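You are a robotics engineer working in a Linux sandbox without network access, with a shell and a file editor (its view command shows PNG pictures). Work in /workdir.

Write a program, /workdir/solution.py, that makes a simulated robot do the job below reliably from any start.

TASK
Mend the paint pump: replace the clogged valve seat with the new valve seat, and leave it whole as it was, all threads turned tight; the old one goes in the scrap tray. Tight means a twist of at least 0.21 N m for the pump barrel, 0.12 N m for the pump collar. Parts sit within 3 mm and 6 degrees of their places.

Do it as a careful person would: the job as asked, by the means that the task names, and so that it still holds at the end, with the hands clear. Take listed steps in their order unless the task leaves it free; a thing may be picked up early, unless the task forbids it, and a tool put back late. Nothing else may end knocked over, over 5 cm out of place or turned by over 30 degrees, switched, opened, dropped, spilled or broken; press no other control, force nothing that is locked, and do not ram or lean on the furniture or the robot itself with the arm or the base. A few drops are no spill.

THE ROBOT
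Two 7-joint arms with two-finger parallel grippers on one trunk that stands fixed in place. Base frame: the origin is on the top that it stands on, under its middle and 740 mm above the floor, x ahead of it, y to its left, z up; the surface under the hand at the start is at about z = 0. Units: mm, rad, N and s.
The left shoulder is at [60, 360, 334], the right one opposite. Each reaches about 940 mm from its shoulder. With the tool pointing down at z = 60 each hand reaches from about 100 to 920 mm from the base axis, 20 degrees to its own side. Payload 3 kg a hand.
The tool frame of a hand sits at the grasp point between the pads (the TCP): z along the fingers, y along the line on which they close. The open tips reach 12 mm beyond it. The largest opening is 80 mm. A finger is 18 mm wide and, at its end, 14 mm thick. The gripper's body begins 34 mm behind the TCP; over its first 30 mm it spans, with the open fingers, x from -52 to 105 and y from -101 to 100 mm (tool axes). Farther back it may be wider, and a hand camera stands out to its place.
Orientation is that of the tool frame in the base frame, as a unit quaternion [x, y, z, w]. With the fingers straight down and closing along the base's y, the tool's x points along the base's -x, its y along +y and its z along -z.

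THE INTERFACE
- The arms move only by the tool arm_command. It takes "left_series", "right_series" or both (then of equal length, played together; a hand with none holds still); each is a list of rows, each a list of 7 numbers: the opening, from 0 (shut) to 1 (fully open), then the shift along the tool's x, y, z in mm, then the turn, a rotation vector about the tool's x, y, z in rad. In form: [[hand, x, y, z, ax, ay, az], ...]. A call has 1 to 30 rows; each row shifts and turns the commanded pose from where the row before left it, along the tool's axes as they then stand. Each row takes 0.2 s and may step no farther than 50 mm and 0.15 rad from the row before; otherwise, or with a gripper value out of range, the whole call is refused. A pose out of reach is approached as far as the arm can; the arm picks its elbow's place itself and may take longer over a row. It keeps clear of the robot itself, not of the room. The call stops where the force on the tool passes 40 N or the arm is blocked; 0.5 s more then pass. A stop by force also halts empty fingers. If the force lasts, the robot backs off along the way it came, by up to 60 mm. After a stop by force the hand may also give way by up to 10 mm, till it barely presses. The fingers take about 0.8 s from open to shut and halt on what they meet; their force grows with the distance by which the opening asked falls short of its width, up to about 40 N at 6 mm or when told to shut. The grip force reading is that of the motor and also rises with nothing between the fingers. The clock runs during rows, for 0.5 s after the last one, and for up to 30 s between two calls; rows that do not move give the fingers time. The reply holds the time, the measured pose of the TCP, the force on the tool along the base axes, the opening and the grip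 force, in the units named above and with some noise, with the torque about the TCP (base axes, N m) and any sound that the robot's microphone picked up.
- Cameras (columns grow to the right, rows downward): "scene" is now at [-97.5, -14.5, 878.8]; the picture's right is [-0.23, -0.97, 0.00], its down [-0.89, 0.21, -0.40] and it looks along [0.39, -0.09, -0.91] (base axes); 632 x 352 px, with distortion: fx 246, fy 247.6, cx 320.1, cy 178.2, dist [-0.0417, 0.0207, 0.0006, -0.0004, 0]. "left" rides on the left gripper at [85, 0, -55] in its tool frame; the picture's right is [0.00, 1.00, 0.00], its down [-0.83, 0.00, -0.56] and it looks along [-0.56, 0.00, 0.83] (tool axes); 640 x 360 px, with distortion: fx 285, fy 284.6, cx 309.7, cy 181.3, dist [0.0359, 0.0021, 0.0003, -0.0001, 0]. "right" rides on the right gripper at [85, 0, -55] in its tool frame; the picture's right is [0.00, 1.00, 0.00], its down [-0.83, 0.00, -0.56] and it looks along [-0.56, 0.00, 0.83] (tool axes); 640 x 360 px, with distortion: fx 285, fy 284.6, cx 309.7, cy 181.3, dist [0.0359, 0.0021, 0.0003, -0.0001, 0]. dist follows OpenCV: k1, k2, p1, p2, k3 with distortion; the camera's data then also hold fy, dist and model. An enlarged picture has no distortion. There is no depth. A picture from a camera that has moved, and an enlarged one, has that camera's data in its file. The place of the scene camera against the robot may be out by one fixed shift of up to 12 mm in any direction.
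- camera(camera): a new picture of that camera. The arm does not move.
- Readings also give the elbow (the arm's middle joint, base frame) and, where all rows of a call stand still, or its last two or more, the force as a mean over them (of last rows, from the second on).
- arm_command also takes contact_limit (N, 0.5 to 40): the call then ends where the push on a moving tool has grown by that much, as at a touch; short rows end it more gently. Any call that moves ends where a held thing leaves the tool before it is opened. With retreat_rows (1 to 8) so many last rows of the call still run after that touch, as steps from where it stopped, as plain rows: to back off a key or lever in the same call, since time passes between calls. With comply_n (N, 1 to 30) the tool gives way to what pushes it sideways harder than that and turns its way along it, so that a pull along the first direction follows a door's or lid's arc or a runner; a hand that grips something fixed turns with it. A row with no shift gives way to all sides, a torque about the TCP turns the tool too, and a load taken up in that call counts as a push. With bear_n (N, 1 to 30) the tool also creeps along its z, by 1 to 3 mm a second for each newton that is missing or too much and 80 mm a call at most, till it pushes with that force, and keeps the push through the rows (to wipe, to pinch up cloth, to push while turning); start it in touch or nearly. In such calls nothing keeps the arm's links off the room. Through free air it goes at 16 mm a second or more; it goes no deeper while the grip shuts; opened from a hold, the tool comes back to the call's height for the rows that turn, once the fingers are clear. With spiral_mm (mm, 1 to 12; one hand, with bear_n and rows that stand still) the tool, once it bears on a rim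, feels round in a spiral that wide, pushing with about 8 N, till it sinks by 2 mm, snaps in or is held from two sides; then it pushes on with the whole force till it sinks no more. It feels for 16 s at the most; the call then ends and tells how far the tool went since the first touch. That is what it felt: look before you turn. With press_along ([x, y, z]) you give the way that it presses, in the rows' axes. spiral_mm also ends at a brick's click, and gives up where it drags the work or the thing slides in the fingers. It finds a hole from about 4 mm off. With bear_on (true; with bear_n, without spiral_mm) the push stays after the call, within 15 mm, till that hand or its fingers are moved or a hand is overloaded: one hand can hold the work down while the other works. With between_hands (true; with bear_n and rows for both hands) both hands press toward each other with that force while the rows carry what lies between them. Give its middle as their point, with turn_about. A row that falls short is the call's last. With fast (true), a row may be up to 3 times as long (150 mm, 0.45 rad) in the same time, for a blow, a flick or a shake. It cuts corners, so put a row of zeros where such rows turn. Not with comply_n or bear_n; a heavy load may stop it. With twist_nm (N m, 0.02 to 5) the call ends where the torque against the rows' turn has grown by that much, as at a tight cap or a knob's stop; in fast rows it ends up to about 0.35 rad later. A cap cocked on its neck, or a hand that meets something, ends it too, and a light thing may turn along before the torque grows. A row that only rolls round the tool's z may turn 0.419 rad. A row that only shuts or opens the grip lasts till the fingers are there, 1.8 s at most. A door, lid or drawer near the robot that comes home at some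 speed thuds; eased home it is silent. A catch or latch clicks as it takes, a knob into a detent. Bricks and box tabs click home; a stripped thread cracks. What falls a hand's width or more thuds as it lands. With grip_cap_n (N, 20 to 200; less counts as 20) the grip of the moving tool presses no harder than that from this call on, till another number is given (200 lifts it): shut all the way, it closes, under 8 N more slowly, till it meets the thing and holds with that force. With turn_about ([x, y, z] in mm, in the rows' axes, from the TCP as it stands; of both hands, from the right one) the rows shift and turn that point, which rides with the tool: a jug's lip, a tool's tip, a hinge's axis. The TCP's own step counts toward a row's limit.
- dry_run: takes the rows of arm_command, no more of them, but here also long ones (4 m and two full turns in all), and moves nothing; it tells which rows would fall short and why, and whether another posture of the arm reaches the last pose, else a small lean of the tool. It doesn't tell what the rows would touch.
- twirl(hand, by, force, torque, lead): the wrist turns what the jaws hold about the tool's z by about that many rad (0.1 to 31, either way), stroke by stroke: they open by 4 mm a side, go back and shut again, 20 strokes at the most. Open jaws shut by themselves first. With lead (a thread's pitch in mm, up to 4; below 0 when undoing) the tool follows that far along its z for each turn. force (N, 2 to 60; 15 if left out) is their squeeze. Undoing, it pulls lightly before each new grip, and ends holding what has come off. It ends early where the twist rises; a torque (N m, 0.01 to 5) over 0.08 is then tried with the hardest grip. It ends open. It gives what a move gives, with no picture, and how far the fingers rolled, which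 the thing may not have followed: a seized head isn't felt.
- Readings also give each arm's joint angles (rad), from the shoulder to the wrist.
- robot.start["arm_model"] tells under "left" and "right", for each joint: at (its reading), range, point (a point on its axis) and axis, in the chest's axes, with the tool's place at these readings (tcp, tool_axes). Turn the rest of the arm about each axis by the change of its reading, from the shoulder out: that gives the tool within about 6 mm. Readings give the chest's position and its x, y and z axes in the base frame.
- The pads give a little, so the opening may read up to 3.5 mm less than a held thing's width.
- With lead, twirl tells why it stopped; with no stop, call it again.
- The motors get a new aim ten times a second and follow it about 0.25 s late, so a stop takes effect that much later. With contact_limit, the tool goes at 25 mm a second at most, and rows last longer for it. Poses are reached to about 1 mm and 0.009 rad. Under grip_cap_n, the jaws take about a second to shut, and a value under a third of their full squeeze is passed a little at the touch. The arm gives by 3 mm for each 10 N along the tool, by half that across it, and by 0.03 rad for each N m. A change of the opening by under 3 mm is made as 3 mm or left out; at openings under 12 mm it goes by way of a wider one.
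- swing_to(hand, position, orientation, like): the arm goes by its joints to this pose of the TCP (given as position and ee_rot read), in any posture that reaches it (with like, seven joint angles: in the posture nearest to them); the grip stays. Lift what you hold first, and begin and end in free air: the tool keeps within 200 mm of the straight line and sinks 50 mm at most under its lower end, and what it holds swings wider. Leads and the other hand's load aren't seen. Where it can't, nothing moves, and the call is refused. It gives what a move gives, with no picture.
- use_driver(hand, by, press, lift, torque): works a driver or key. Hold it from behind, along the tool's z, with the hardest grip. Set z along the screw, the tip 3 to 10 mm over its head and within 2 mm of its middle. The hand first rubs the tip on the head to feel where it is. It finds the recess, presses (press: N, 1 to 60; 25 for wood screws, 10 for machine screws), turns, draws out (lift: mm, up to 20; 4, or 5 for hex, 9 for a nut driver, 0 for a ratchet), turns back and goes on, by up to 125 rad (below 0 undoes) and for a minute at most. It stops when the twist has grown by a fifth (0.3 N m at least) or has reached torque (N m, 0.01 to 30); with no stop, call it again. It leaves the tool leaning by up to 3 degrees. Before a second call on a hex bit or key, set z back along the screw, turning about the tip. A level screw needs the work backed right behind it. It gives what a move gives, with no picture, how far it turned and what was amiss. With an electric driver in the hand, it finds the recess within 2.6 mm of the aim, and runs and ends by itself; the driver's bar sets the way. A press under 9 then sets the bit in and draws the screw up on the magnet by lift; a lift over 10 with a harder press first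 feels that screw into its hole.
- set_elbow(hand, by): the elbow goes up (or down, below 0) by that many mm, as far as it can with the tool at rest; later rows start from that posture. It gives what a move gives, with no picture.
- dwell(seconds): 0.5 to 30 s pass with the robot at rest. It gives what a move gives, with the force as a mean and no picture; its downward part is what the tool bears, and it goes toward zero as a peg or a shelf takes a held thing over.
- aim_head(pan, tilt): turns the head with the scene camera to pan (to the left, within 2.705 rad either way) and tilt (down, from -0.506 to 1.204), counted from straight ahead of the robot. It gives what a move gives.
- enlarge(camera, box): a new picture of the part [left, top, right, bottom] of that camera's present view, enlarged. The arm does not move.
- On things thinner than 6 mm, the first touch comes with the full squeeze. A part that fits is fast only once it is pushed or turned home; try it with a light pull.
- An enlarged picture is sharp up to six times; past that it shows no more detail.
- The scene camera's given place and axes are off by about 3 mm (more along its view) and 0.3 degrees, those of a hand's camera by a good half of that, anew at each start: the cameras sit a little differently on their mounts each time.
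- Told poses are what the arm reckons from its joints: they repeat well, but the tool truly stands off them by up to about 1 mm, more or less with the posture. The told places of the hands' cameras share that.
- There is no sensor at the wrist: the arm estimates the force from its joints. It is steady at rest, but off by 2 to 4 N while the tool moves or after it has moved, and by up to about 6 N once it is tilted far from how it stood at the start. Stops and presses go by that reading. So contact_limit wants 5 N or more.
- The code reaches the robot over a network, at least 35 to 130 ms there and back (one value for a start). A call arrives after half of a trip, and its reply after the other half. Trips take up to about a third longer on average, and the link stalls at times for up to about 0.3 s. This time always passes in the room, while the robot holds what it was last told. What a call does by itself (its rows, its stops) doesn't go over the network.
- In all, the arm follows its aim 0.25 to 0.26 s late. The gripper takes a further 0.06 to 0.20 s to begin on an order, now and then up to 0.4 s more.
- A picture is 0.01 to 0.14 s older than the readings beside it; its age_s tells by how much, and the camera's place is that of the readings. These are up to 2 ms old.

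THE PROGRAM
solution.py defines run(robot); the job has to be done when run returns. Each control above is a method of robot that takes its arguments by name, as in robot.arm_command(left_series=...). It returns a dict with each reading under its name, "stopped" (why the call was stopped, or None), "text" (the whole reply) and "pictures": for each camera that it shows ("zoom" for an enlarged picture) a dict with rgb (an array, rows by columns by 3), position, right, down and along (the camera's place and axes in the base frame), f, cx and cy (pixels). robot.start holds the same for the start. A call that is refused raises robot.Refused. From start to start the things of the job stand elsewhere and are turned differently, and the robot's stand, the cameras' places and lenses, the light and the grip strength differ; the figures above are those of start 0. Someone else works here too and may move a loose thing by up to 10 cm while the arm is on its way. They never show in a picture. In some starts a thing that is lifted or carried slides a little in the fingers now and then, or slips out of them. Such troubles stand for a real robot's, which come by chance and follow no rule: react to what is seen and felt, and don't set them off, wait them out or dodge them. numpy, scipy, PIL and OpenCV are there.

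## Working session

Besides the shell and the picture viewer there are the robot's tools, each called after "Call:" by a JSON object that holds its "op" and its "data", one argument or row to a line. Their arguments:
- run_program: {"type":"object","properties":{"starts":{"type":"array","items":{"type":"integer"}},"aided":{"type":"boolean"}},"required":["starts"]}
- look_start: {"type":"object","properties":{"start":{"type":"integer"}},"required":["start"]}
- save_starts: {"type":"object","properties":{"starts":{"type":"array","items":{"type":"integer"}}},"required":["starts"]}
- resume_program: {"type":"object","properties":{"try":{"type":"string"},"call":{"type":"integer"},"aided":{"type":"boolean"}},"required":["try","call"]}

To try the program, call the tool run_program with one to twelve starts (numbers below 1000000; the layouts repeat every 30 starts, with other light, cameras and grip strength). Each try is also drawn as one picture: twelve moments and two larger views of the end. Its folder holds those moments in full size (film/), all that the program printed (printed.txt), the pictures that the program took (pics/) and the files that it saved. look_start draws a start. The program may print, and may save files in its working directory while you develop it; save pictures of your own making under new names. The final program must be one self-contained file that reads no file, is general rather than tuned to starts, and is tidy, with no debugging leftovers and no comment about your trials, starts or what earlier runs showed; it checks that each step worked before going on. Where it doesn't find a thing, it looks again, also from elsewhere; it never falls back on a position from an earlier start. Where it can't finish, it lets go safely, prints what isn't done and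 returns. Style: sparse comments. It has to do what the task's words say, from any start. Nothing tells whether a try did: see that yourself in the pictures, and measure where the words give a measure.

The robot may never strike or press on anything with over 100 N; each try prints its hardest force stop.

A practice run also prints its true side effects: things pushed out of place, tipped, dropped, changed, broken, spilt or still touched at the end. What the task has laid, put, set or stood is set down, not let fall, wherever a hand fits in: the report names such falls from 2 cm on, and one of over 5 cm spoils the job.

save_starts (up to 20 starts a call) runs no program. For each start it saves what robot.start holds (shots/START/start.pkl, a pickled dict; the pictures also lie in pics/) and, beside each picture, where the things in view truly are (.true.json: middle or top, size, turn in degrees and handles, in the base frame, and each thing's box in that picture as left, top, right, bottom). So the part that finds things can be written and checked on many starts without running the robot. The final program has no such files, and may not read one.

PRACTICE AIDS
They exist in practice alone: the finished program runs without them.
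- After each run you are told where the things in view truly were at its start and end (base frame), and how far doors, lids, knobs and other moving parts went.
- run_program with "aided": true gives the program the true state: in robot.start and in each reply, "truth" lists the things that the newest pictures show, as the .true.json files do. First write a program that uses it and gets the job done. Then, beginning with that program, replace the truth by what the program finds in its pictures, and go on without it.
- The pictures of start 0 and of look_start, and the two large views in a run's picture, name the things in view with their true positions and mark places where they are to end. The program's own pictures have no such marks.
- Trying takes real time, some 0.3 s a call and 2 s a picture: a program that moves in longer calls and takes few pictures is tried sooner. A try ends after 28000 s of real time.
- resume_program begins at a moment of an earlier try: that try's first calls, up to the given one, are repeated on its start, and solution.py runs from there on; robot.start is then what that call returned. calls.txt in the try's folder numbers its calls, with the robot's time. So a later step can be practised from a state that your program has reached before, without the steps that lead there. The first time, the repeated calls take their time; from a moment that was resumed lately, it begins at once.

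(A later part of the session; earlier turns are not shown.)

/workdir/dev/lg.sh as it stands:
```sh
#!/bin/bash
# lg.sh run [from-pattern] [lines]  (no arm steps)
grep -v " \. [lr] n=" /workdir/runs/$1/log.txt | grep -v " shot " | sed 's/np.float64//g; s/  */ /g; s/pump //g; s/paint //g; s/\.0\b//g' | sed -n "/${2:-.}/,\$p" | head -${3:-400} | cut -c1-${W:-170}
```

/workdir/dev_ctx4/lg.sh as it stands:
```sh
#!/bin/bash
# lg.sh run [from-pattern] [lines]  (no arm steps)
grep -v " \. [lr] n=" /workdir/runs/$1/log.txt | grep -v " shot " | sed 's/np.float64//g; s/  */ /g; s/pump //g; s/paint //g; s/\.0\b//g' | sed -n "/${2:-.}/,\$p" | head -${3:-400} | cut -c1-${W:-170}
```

Call:
{"op": "run_program", "data": {
  "starts": [1,2,4,5,6,9,10,14,16,18],
  "aided": true
}}

```text
start 1: the program ran to its end; ended at 1276 s after 860 calls; force stops 0; side effects: none; picture: runs/030_start1/film.png
truly, at the start (base frame, mm): valve seat middle [119.0, -14.0, 10.0], turned -70.0 degrees; pump barrel middle [300.0, 50.0, 178.0], turned -90.0 degrees; pump collar middle [300.0, 50.0, 222.0], turned -90.0 degrees; pump head middle [300.0, 29.0, 270.0], turned -90.0 degrees; pump scrap top [180.0, -144.0, 4.0], turned -80.0 degrees; leaflet middle [589.0, -190.0, 133.0], turned -90.0 degrees; easel back leg middle [903.0, 250.0, 553.0], turned to -0.0 degrees (shut 0.0, open 30.0); table easel middle [916.0, 398.0, 605.0], turned 175.0 degrees
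truly, at the end (base frame, mm): pump plunger middle [305.0, 54.0, 236.0], turned -156.0 degrees; pump barrel middle [304.0, 54.0, 178.0], turned -14.0 degrees; pump collar middle [304.0, 54.0, 222.0], turned -14.0 degrees; pump head middle [286.0, 45.0, 270.0], turned -156.0 degrees; clogged valve seat middle [176.0, -146.0, 14.0], turned -90.0 degrees; pump scrap top [180.0, -144.0, 4.0], turned -80.0 degrees
truly, parts that move: easel back leg turns from 0 (shut) to 30 (open) degrees: -0 at the start, -0 to -0 on the way, -0 at the end
Done: the new seat is fitted, the threads are tight and the old seat is in the tray.

start 2: the program ran to its end; ended at 1516 s after 964 calls; force stops 0; side effects: none; picture: runs/030_start2/film.png
truly, at the start (base frame, mm): pump barrel middle [250.0, 100.0, 178.0], turned -90.0 degrees; pump collar middle [250.0, 100.0, 222.0], turned -90.0 degrees; pump head middle [250.0, 79.0, 270.0], turned -90.0 degrees; pump scrap top [291.0, -91.0, 4.0], turned -110.0 degrees; leaflet middle [531.0, 25.0, 133.0], turned -94.0 degrees; table easel middle [866.0, 448.0, 605.0], turned 175.0 degrees; easel back leg middle [853.0, 301.0, 553.0], turned to -0.0 degrees (shut 0.0, open 30.0); scrap tray middle [291.0, -91.0, 14.0], turned -110.0 degrees
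truly, at the end (base frame, mm): pump plunger middle [254.0, 104.0, 236.0], turned -152.0 degrees; pump barrel middle [255.0, 103.0, 178.0], turned -4.0 degrees; pump collar middle [255.0, 103.0, 222.0], turned -4.0 degrees; pump head middle [236.0, 94.0, 270.0], turned -152.0 degrees; clogged valve seat middle [292.0, -90.0, 14.0], turned -104.0 degrees; pump scrap top [291.0, -91.0, 4.0], turned -110.0 degrees
truly, parts that move: easel back leg turns from 0 (shut) to 30 (open) degrees: -0 at the start, -0 to -0 on the way, -0 at the end
Done: the new seat is fitted, the threads are tight and the old seat is in the tray.

start 4: the program ran to its end; ended at 1567 s after 1147 calls; force stops 0; side effects: none; picture: runs/030_start4/film.png
truly, at the start (base frame, mm): valve seat middle [331.0, 19.0, 10.0], turned -172.0 degrees; pump barrel middle [300.0, 150.0, 178.0], turned -90.0 degrees; pump collar middle [300.0, 150.0, 222.0], turned -90.0 degrees; pump head middle [300.0, 129.0, 270.0], turned -90.0 degrees; pump scrap top [245.0, -118.0, 4.0], turned -129.0 degrees; leaflet middle [499.0, -31.0, 133.0], turned -89.0 degrees; paint tub middle [300.0, 150.0, 72.0], turned -90.0 degrees; easel back leg middle [903.0, 351.0, 553.0], turned to -0.0 degrees (shut 0.0, open 30.0); table easel middle [916.0, 498.0, 605.0], turned 175.0 degrees
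truly, at the end (base frame, mm): pump plunger middle [301.0, 150.0, 236.0], turned -114.0 degrees; pump barrel middle [301.0, 150.0, 178.0], turned -21.0 degrees; pump collar middle [301.0, 150.0, 222.0], turned -21.0 degrees; pump head middle [293.0, 132.0, 270.0], turned -114.0 degrees; clogged valve seat middle [245.0, -118.0, 14.0], turned -90.0 degrees; pump scrap top [245.0, -118.0, 4.0], turned -129.0 degrees
truly, parts that move: easel back leg turns from 0 (shut) to 30 (open) degrees: -0 at the start, -0 to -0 on the way, -0 at the end
Done: the new seat is fitted, the threads are tight and the old seat is in the tray.

start 5: the program ran to its end; ended at 1659 s after 1196 calls; force stops 0; side effects: none; picture: runs/030_start5/film.png
truly, at the start (base frame, mm): valve seat middle [466.0, -21.0, 10.0], turned 120.0 degrees; pump barrel middle [350.0, 100.0, 178.0], turned -90.0 degrees; pump collar middle [350.0, 100.0, 222.0], turned -90.0 degrees; pump head middle [350.0, 79.0, 270.0], turned -90.0 degrees; pump scrap top [176.0, -73.0, 4.0], turned -69.0 degrees; leaflet middle [630.0, -155.0, 133.0], turned -97.0 degrees; easel back leg middle [953.0, 300.0, 553.0], turned to -0.0 degrees (shut 0.0, open 30.0); paint tub middle [350.0, 100.0, 72.0], turned -90.0 degrees; table easel middle [966.0, 448.0, 605.0], turned 175.0 degrees
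truly, at the end (base frame, mm): valve seat middle [350.0, 104.0, 146.0], turned 55.0 degrees; pump plunger middle [350.0, 105.0, 236.0], turned 174.0 degrees; pump barrel middle [350.0, 105.0, 178.0], turned -39.0 degrees; pump collar middle [350.0, 105.0, 222.0], turned -39.0 degrees; pump head middle [330.0, 107.0, 270.0], turned 174.0 degrees; clogged valve seat middle [176.0, -76.0, 14.0], turned -56.0 degrees; pump scrap top [176.0, -73.0, 4.0], turned -69.0 degrees
truly, parts that move: easel back leg turns from 0 (shut) to 30 (open) degrees: -0 at the start, -0 to -0 on the way, -0 at the end
Done: the new seat is fitted, the threads are tight and the old seat is in the tray.

start 6: the program ran to its end; ended at 1235 s after 883 calls; force stops 0; side effects: none; picture: runs/030_start6/film.png
truly, at the start (base frame, mm): valve seat middle [169.0, 157.0, 10.0], turned 17.0 degrees; pump barrel middle [300.0, 150.0, 178.0], turned -90.0 degrees; pump collar middle [300.0, 150.0, 222.0], turned -90.0 degrees; pump head middle [300.0, 129.0, 270.0], turned -90.0 degrees; pump scrap top [174.0, -61.0, 4.0], turned -166.0 degrees; leaflet middle [562.0, -113.0, 133.0], turned -99.0 degrees
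truly, at the end (base frame, mm): pump plunger middle [301.0, 149.0, 236.0], turned -101.0 degrees; pump barrel middle [301.0, 149.0, 178.0], turned 34.0 degrees; pump collar middle [301.0, 149.0, 222.0], turned 34.0 degrees; pump head middle [297.0, 128.0, 270.0], turned -101.0 degrees; clogged valve seat middle [173.0, -63.0, 14.0], turned -72.0 degrees; pump scrap top [174.0, -61.0, 4.0], turned -166.0 degrees
Done: the new seat is fitted, the threads are tight and the old seat is in the tray.

start 9: the program ran to its end; ended at 1221 s after 860 calls; force stops 0; side effects: none; picture: runs/030_start9/film.png
truly, at the start (base frame, mm): valve seat middle [243.0, -29.0, 10.0], turned -175.0 degrees; pump barrel middle [350.0, 100.0, 178.0], turned -90.0 degrees; pump collar middle [350.0, 100.0, 222.0], turned -90.0 degrees; pump head middle [350.0, 79.0, 270.0], turned -90.0 degrees; pump scrap top [289.0, -176.0, 4.0], turned -111.0 degrees; leaflet middle [582.0, -235.0, 133.0], turned -84.0 degrees; easel back leg middle [953.0, 301.0, 553.0], turned to -0.0 degrees (shut 0.0, open 30.0); paint tub middle [350.0, 100.0, 72.0], turned -90.0 degrees
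truly, at the end (base frame, mm): pump plunger middle [350.0, 100.0, 236.0], turned -154.0 degrees; pump barrel middle [350.0, 100.0, 178.0], turned -6.0 degrees; pump collar middle [350.0, 100.0, 222.0], turned -6.0 degrees; pump head middle [332.0, 91.0, 270.0], turned -154.0 degrees; clogged valve seat middle [288.0, -181.0, 14.0], turned -118.0 degrees; pump scrap top [289.0, -176.0, 4.0], turned -111.0 degrees
truly, parts that move: easel back leg turns from 0 (shut) to 30 (open) degrees: -0 at the start, -0 to -0 on the way, -0 at the end
Done: the new seat is fitted, the threads are tight and the old seat is in the tray.

start 10: the program ran to its end; ended at 1459 s after 958 calls; force stops 0; side effects: none; picture: runs/030_start10/film.png
truly, at the start (base frame, mm): valve seat middle [116.0, -48.0, 10.0], turned -39.0 degrees; pump barrel middle [200.0, 100.0, 178.0], turned -90.0 degrees; pump collar middle [200.0, 100.0, 222.0], turned -90.0 degrees; pump head middle [200.0, 79.0, 270.0], turned -90.0 degrees; pump scrap top [186.0, -194.0, 4.0], turned -106.0 degrees; leaflet middle [451.0, -212.0, 133.0], turned -94.0 degrees
truly, at the end (base frame, mm): pump plunger middle [197.0, 93.0, 236.0], turned -166.0 degrees; pump barrel middle [197.0, 93.0, 178.0], turned 21.0 degrees; pump collar middle [197.0, 93.0, 222.0], turned 21.0 degrees; pump head middle [177.0, 88.0, 270.0], turned -166.0 degrees; clogged valve seat middle [190.0, -194.0, 14.0], turned 15.0 degrees; pump scrap top [186.0, -194.0, 4.0], turned -106.0 degrees
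Done: the new seat is fitted, the threads are tight and the old seat is in the tray.

start 14: the program ran to its end; ended at 1311 s after 872 calls; force stops 0; side effects: none; picture: runs/030_start14/film.png
truly, at the start (base frame, mm): valve seat middle [169.0, 149.0, 10.0], turned 70.0 degrees; pump barrel middle [300.0, 150.0, 178.0], turned -90.0 degrees; pump collar middle [300.0, 150.0, 222.0], turned -90.0 degrees; pump head middle [300.0, 129.0, 270.0], turned -90.0 degrees; pump scrap top [136.0, -111.0, 4.0], turned -38.0 degrees; leaflet middle [509.0, -181.0, 133.0], turned -74.0 degrees; paint tub middle [300.0, 150.0, 72.0], turned -90.0 degrees
truly, at the end (base frame, mm): pump plunger middle [306.0, 153.0, 236.0], turned -153.0 degrees; pump barrel middle [307.0, 153.0, 178.0], turned -91.0 degrees; pump collar middle [307.0, 153.0, 222.0], turned -91.0 degrees; pump head middle [288.0, 144.0, 270.0], turned -153.0 degrees; clogged valve seat middle [134.0, -112.0, 14.0], turned -104.0 degrees; pump scrap top [136.0, -111.0, 4.0], turned -38.0 degrees
Done: the new seat is fitted, the threads are tight and the old seat is in the tray.

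start 16: the program ran to its end; ended at 1361 s after 923 calls; force stops 0; side effects: none; picture: runs/030_start16/film.png
truly, at the start (base frame, mm): valve seat middle [134.0, -16.0, 10.0], turned -70.0 degrees; pump barrel middle [250.0, 100.0, 178.0], turned -90.0 degrees; pump collar middle [250.0, 100.0, 222.0], turned -90.0 degrees; pump head middle [250.0, 79.0, 270.0], turned -90.0 degrees; pump scrap top [216.0, -154.0, 4.0], turned 57.0 degrees; easel back leg middle [853.0, 301.0, 553.0], turned to -0.0 degrees (shut 0.0, open 30.0); leaflet middle [461.0, -194.0, 133.0], turned -94.0 degrees; table easel middle [866.0, 448.0, 605.0], turned 175.0 degrees
truly, at the end (base frame, mm): pump plunger middle [252.0, 105.0, 236.0], turned -152.0 degrees; pump barrel middle [253.0, 105.0, 178.0], turned -1.0 degrees; pump collar middle [253.0, 105.0, 222.0], turned -1.0 degrees; pump head middle [234.0, 95.0, 270.0], turned -152.0 degrees; clogged valve seat middle [213.0, -155.0, 14.0], turned -90.0 degrees; pump scrap top [216.0, -154.0, 4.0], turned 57.0 degrees
truly, parts that move: easel back leg turns from 0 (shut) to 30 (open) degrees: -0 at the start, -0 to -0 on the way, -0 at the end
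Done: the new seat is fitted, the threads are tight and the old seat is in the tray.

start 18: the program ran to its end; ended at 983 s after 660 calls; force stops 0; side effects: none; picture: runs/030_start18/film.png
truly, at the start (base frame, mm): valve seat middle [318.0, 24.0, 10.0], turned -119.0 degrees; pump barrel middle [300.0, 150.0, 178.0], turned -90.0 degrees; pump collar middle [300.0, 150.0, 222.0], turned -90.0 degrees; pump head middle [300.0, 129.0, 270.0], turned -90.0 degrees; pump scrap top [165.0, -95.0, 4.0], turned -118.0 degrees; leaflet middle [557.0, -15.0, 133.0], turned -100.0 degrees; paint tub middle [300.0, 150.0, 72.0], turned -90.0 degrees
truly, at the end (base frame, mm): pump plunger middle [301.0, 151.0, 236.0], turned -108.0 degrees; pump barrel middle [301.0, 151.0, 178.0], turned 35.0 degrees; pump collar middle [301.0, 151.0, 222.0], turned 35.0 degrees; pump head middle [294.0, 132.0, 270.0], turned -108.0 degrees; clogged valve seat middle [163.0, -97.0, 14.0], turned -89.0 degrees; pump scrap top [165.0, -95.0, 4.0], turned -118.0 degrees
Done: the new seat is fitted, the threads are tight and the old seat is in the tray.
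```

```bash
cd /workdir; cat > dev/st.sh <<'E'
#!/bin/bash
# st.sh run from-pattern : one line per stroke
W=220 dev/lg.sh $1 "$2" 2000 | awk '/ give /{g=$0; sub(/^ *[0-9.]+ /,"",g)} / twist /{tw=$0; sub(/^ *[0-9.]+ twist/,"",tw)} / tub \[/{t=$0; sub(/.*tub., /,"",t); sub(/, 0\)\]/,"",t)} / barrel \[/{b=$0; sub(/.*barrel., \[[^]]*\], /,"",b); sub(/,.*/,"",b)} / stroke /{print $0,"|",g,"|",tw,"|",t,b} /TROUBLE|DRY|set on|nozzle|pull/{print}'
E
chmod +x dev/st.sh; dev/st.sh 030_start9 "set on" | tail -42; grep -h "TROUBLE\|DRY" runs/030_start*/log.txt | cut -c1-220
```

```text
 716.6 stroke [-20.1 -0. 0.9] rise 0.66 0.71 | give [-0.7 0.1] draw [-0.07 -0.21] |  0.38 [-5. 2.6 2.2] | [350, 100, 72], -90 122
 728.1 stroke [-20.1 0.1 1. ] rise 0.48 0.46 | give [-0.5 0. ] draw [-0.04 -0.23] |  0.01 [-3.2 2.4 4. ] | [350, 100, 72], -90 103
 739.6 stroke [-20.1 -0.1 0.9] rise 0.28 0.21 | give [-0.3 0. ] draw [-0.06 -0.26] |  0.37 [-4.7 2. 1.5] | [350, 100, 72], -90 83
 750.8 stroke [-20.1 -0.1 0.9] rise 0.21 0.42 | give [-0.7 -0. ] draw [-0.04 -0.22] |  0.41 [-1.3 -1.7 2.9] | [350, 100, 72], -90 64
 761.6 stroke [-20.1 -8.1 -7.2] rise 0.02 -0.18 | give [-0.3 0.1] draw [-0.06 -0.22] |  1.13 [-4.2 1.2 2.6] | [352, 102, 72], -98 51
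 773.1 stroke [17.5 3.8 -3.4] rise 0.08 -0.06 | give [ 0.1 -0. ] draw [-1.9 -3.39] |  0.1 [-7.3 1.7 -2.9] | [349, 99, 72], -94 67
 783.1 stroke [13.7 0.1 -3.4] rise 0.15 0.06 | give [-0.6 0. ] draw [ 0.07 -0.78] |  0.3 [-2.6 3.7 -0.4] | [349, 99, 72], -94 81
 796.1 stroke [13.7 -0.1 -3.4] rise 0.24 0.19 | give [-0.4 0.1] draw [-0.05 -0.9 ] |  0.12 [-6.5 1.3 -4.9] | [349, 99, 72], -94 95
 806.2 stroke [13.7 0. -3.4] rise 0.47 0.73 | give [-0.2 0. ] draw [ 0.08 -0.88] |  0.16 [-8.4 0.8 0. ] | [349, 99, 72], -94 109
 819.2 stroke [-8.6 0. -3.4] rise 0.45 0.56 | give [-0.1 0.2] draw [ 0.01 -0.05] |  0.31 [-6.6 0. 5.7] | [349, 99, 72], -94 100
 830.1 stroke [-8.6 -0. -3.4] rise 0.38 0.38 | give [-1. 0.3] draw [ 0.01 -0.04] |  0.26 [-2. 1.1 -1.3] | [349, 99, 72], -94 91
 840.8 stroke [-8.6 0. -3.4] rise 0.26 0.16 | give [-0.7 0.1] draw [ 0. -0.05] |  0.04 [-0.9 0.5 3.3] | [349, 99, 72], -94 83
 853.9 stroke [-8.6 -0.1 -3.4] rise 0.09 -0.14 | give [-0.8 0.2] draw [ 0. -0.05] |  0.18 [-0.9 0.2 5.7] | [349, 99, 72], -94 76
 864.5 stroke [-8.6 -0.1 -3.5] rise 0 -0.07 | give [-0.4 0.2] draw [ 0.01 -0.05] |  0.47 [-5.9 -1.3 -1.4] | [349, 99, 72], -94 68
 880.7 stroke [-8.6 0. -3.5] rise 0.01 0.2 | give [-0.9 0. ] draw [ 0.01 -0.05] |  0.7 [-1.8 0.2 -1.4] | [349, 99, 72], -94 60
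 891.4 stroke [-8.6 -0. -3.5] rise 0.01 0.19 | give [-0.3 0. ] draw [ 0.01 -0.05] |  0.6 [-5.2 1.1 -2.3] | [349, 99, 72], -94 55
 902.5 stroke [-8.6 -0.1 -3.6] rise 0 -0.02 | give [-0.4 -0.1] draw [-0.01 -0.05] |  0.62 [-7.1 -2.5 0.8] | [349, 99, 72], -94 55
 913.7 stroke [-8.6 -0. -3.7] rise 0.04 0.29 | give [-0.2 0. ] draw [-0. -0.06] |  0.46 [-5.3 2.1 2.8] | [349, 99, 72], -95 55
 928.3 stroke [-8.6 -0.2 -3.8] rise 0.06 0.26 | give [-0.4 0.1] draw [ 0. -0.04] |  0.25 [-4.8 -1.1 3. ] | [349, 99, 72], -95 55
 928.3 TROUBLE the collar does not come tight ['mend:1880', 'tighten:1825']
 953.9 nozzle [-94.41 -4.4 -89.17] [ 0.62 -0.56 255.72] 0.79 [('head', [348, 79, 270], -94, 0)]
 977.6 stroke [-20.1 -4.1 -7.9] rise 0 -0.21 | give [-0.5 0. ] draw [ 0.06 -0.13] |  1.07 [-8.1 5.8 6. ] | [351, 101, 72], -99 51
 990.8 stroke [-20.1 -3.7 -11.6] rise 0 -0.02 | give [-0.1 0.7] draw [-0.15 -0.32] |  0.44 [ 1.8 -1.7 -0.1] | [351, 98, 72], -102 47
1001.4 stroke [ 21.9 0.9 -10.7] rise 0.12 0.01 | give [0.1 0.1] draw [-1.44 -0.06] |  0.16 [-2. 0.9 -2.3] | [351, 99, 72], -101 68
1014 stroke [-20.1 0. -10.6] rise 0 0.1 | give [-0.6 -0.4] draw [-0.17 -0.08] |  0.54 [-6.8 3.1 5.1] | [351, 99, 72], -101 49
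1025.4 stroke [-20.1 -2.9 -13.6] rise 0 -0.13 | give [-1. 0.2] draw [-0.2 -0.1] |  0.5 [4.3 1.9 3.2] | [352, 97, 72], -104 45
1036.5 stroke [-20.1 -3.8 -17.3] rise 0 -0.11 | give [-1. 0.3] draw [-0.33 0.26] |  0.37 [2. 0.2 0.4] | [351, 95, 72], -108 41
1048.9 stroke [ 27.7 2.5 -14.8] rise 0.18 0.12 | give [ 0.1 -0.1] draw [-1.7 3.88] |  0.24 [ 0.1 -2.7 -1.3] | [353, 97, 72], -106 69
1061.4 stroke [-20.1 -0.1 -14.9] rise 0.1 0.31 | give [-0.6 -0.1] draw [-0.41 0.24] |  0.61 [-4.7 1.5 4.8] | [353, 97, 72], -106 50
1072.3 stroke [-20.1 -5.3 -20.2] rise 0 -0.2 | give [-0.3 0. ] draw [-0.42 0.25] |  0.58 [-2.3 3.8 4.5] | [354, 98, 72], -111 38
1084.2 stroke [ 30.5 1.8 -18.4] rise 0.2 0.11 | give [ 0.1 -0.1] draw [-4.04 0.76] |  0.41 [ 2.3 -1.3 0.7] | [353, 99, 72], -109 68
1095.6 stroke [-20.1 -0. -18.4] rise 0.09 0.21 | give [-0.6 0. ] draw [-0.51 -0.15] |  0.59 [-5. 1. 4.1] | [353, 99, 72], -109 49
1106.5 stroke [-20.1 -1.7 -20.2] rise 0 -0.31 | give [-0.9 0.2] draw [-0.51 -0.14] |  0.39 [0.4 2.9 0.1] | [353, 99, 72], -111 38
1119.6 stroke [-20.1 -15.5 -35.7] rise 0 -0.07 | give [-0.9 0.2] draw [-0.42 -0.07] |  1.06 [-3.3 1.6 5.7] | [352, 100, 72], -126 23
1132.1 stroke [ 46. 3. -32.7] rise 0.29 0.12 | give [ 0.3 -0.6] draw [-2.3 -1.69] |  0.3 [-6.5 1.5 -3.3] | [350, 99, 72], -123 68
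1143.3 stroke [-20.1 -0.1 -32.8] rise 0.17 0.28 | give [-0.9 0.2] draw [-0.07 -0.05] |  0.26 [-4.1 0.8 6.7] | [350, 99, 72], -123 48
1162.2 stroke [-20.1 0.1 -32.7] rise 0.04 0.12 | give [-0.2 0.1] draw [-0.04 -0.04] |  0.6 [-6.6 -1.9 5.6] | [350, 99, 72], -123 30
1173.3 stroke [-20.1 -7.2 -39.9] rise 0.09 0.46 | give [-0.6 0.1] draw [-0.06 -0.02] |  1.09 [-4.5 0.3 5.2] | [350, 98, 72], -130 19
1184.3 stroke [ -8.6 -1.6 -41.5] rise 0.14 0.38 | give [-0.7 -1. ] draw [-0.04 0.03] |  0.82 [-3.9 3.9 2.2] | [351, 98, 72], -132 17
1195 stroke [ -8.6 -5.9 -47.4] rise 0.11 0.1 | give [-0.9 0.3] draw [-0.08 0.03] |  0.8 [-5.7 3.4 -0.4] | [351, 99, 72], -138 11
1206.8 stroke [-20.1 -17. -64.3] rise 0.1 0.13 | give [-1.2 0.3] draw [-0.21 -0.13] |  1.06 [-6.6 2.7 4.1] | [350, 100, 72], -155 -6
1212.5 nozzle [-154.24 -63.11 -89.17] [ -0.76 -2.35 255.04] 0.8 [('head', [332, 91, 270], -154, 0)]
 714.3 TROUBLE the barrel does not go over the parts ['mend:1878', 'put_on_barrel:1793']
 966.9 TROUBLE the collar does not come tight ['mend:1880', 'tighten:1825']
 447.4 TROUBLE a part slipped from the right hand ['mend:1876', 'insert:1530', 'fetch:1500', 'take:1379', 'lift:1400', 'nudge:672', 'command:633', 'check_grip:645']
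 531.8 TROUBLE there is no room to set the new seat down ['mend:1876', 'insert:1530', 'fetch:1507', 'carry:1437']
 636.6 TROUBLE a part slipped from the left hand ['mend:1876', 'insert:1528', 'stand_up:1487', '<genexpr>:1487', 'set_down:1476', 'carry:1431', 'reach:938', 'travel:691', 'go:666', 'move:659', 'command:633', 'check_grip:
 730.9 TROUBLE there is no room to set the new seat down ['mend:1876', 'insert:1528', 'stand_up:1487', '<genexpr>:1487', 'set_down:1476', 'carry:1437']
1301.8 TROUBLE the collar does not come tight ['mend:1880', 'tighten:1825']
 903.7 TROUBLE the collar does not come tight ['mend:1880', 'tighten:1825']
1255.3 TROUBLE the collar does not come tight ['mend:1880', 'tighten:1825']
 701.2 TROUBLE the barrel does not go over the parts ['mend:1878', 'put_on_barrel:1793']
 928.3 TROUBLE the collar does not come tight ['mend:1880', 'tighten:1825']
```

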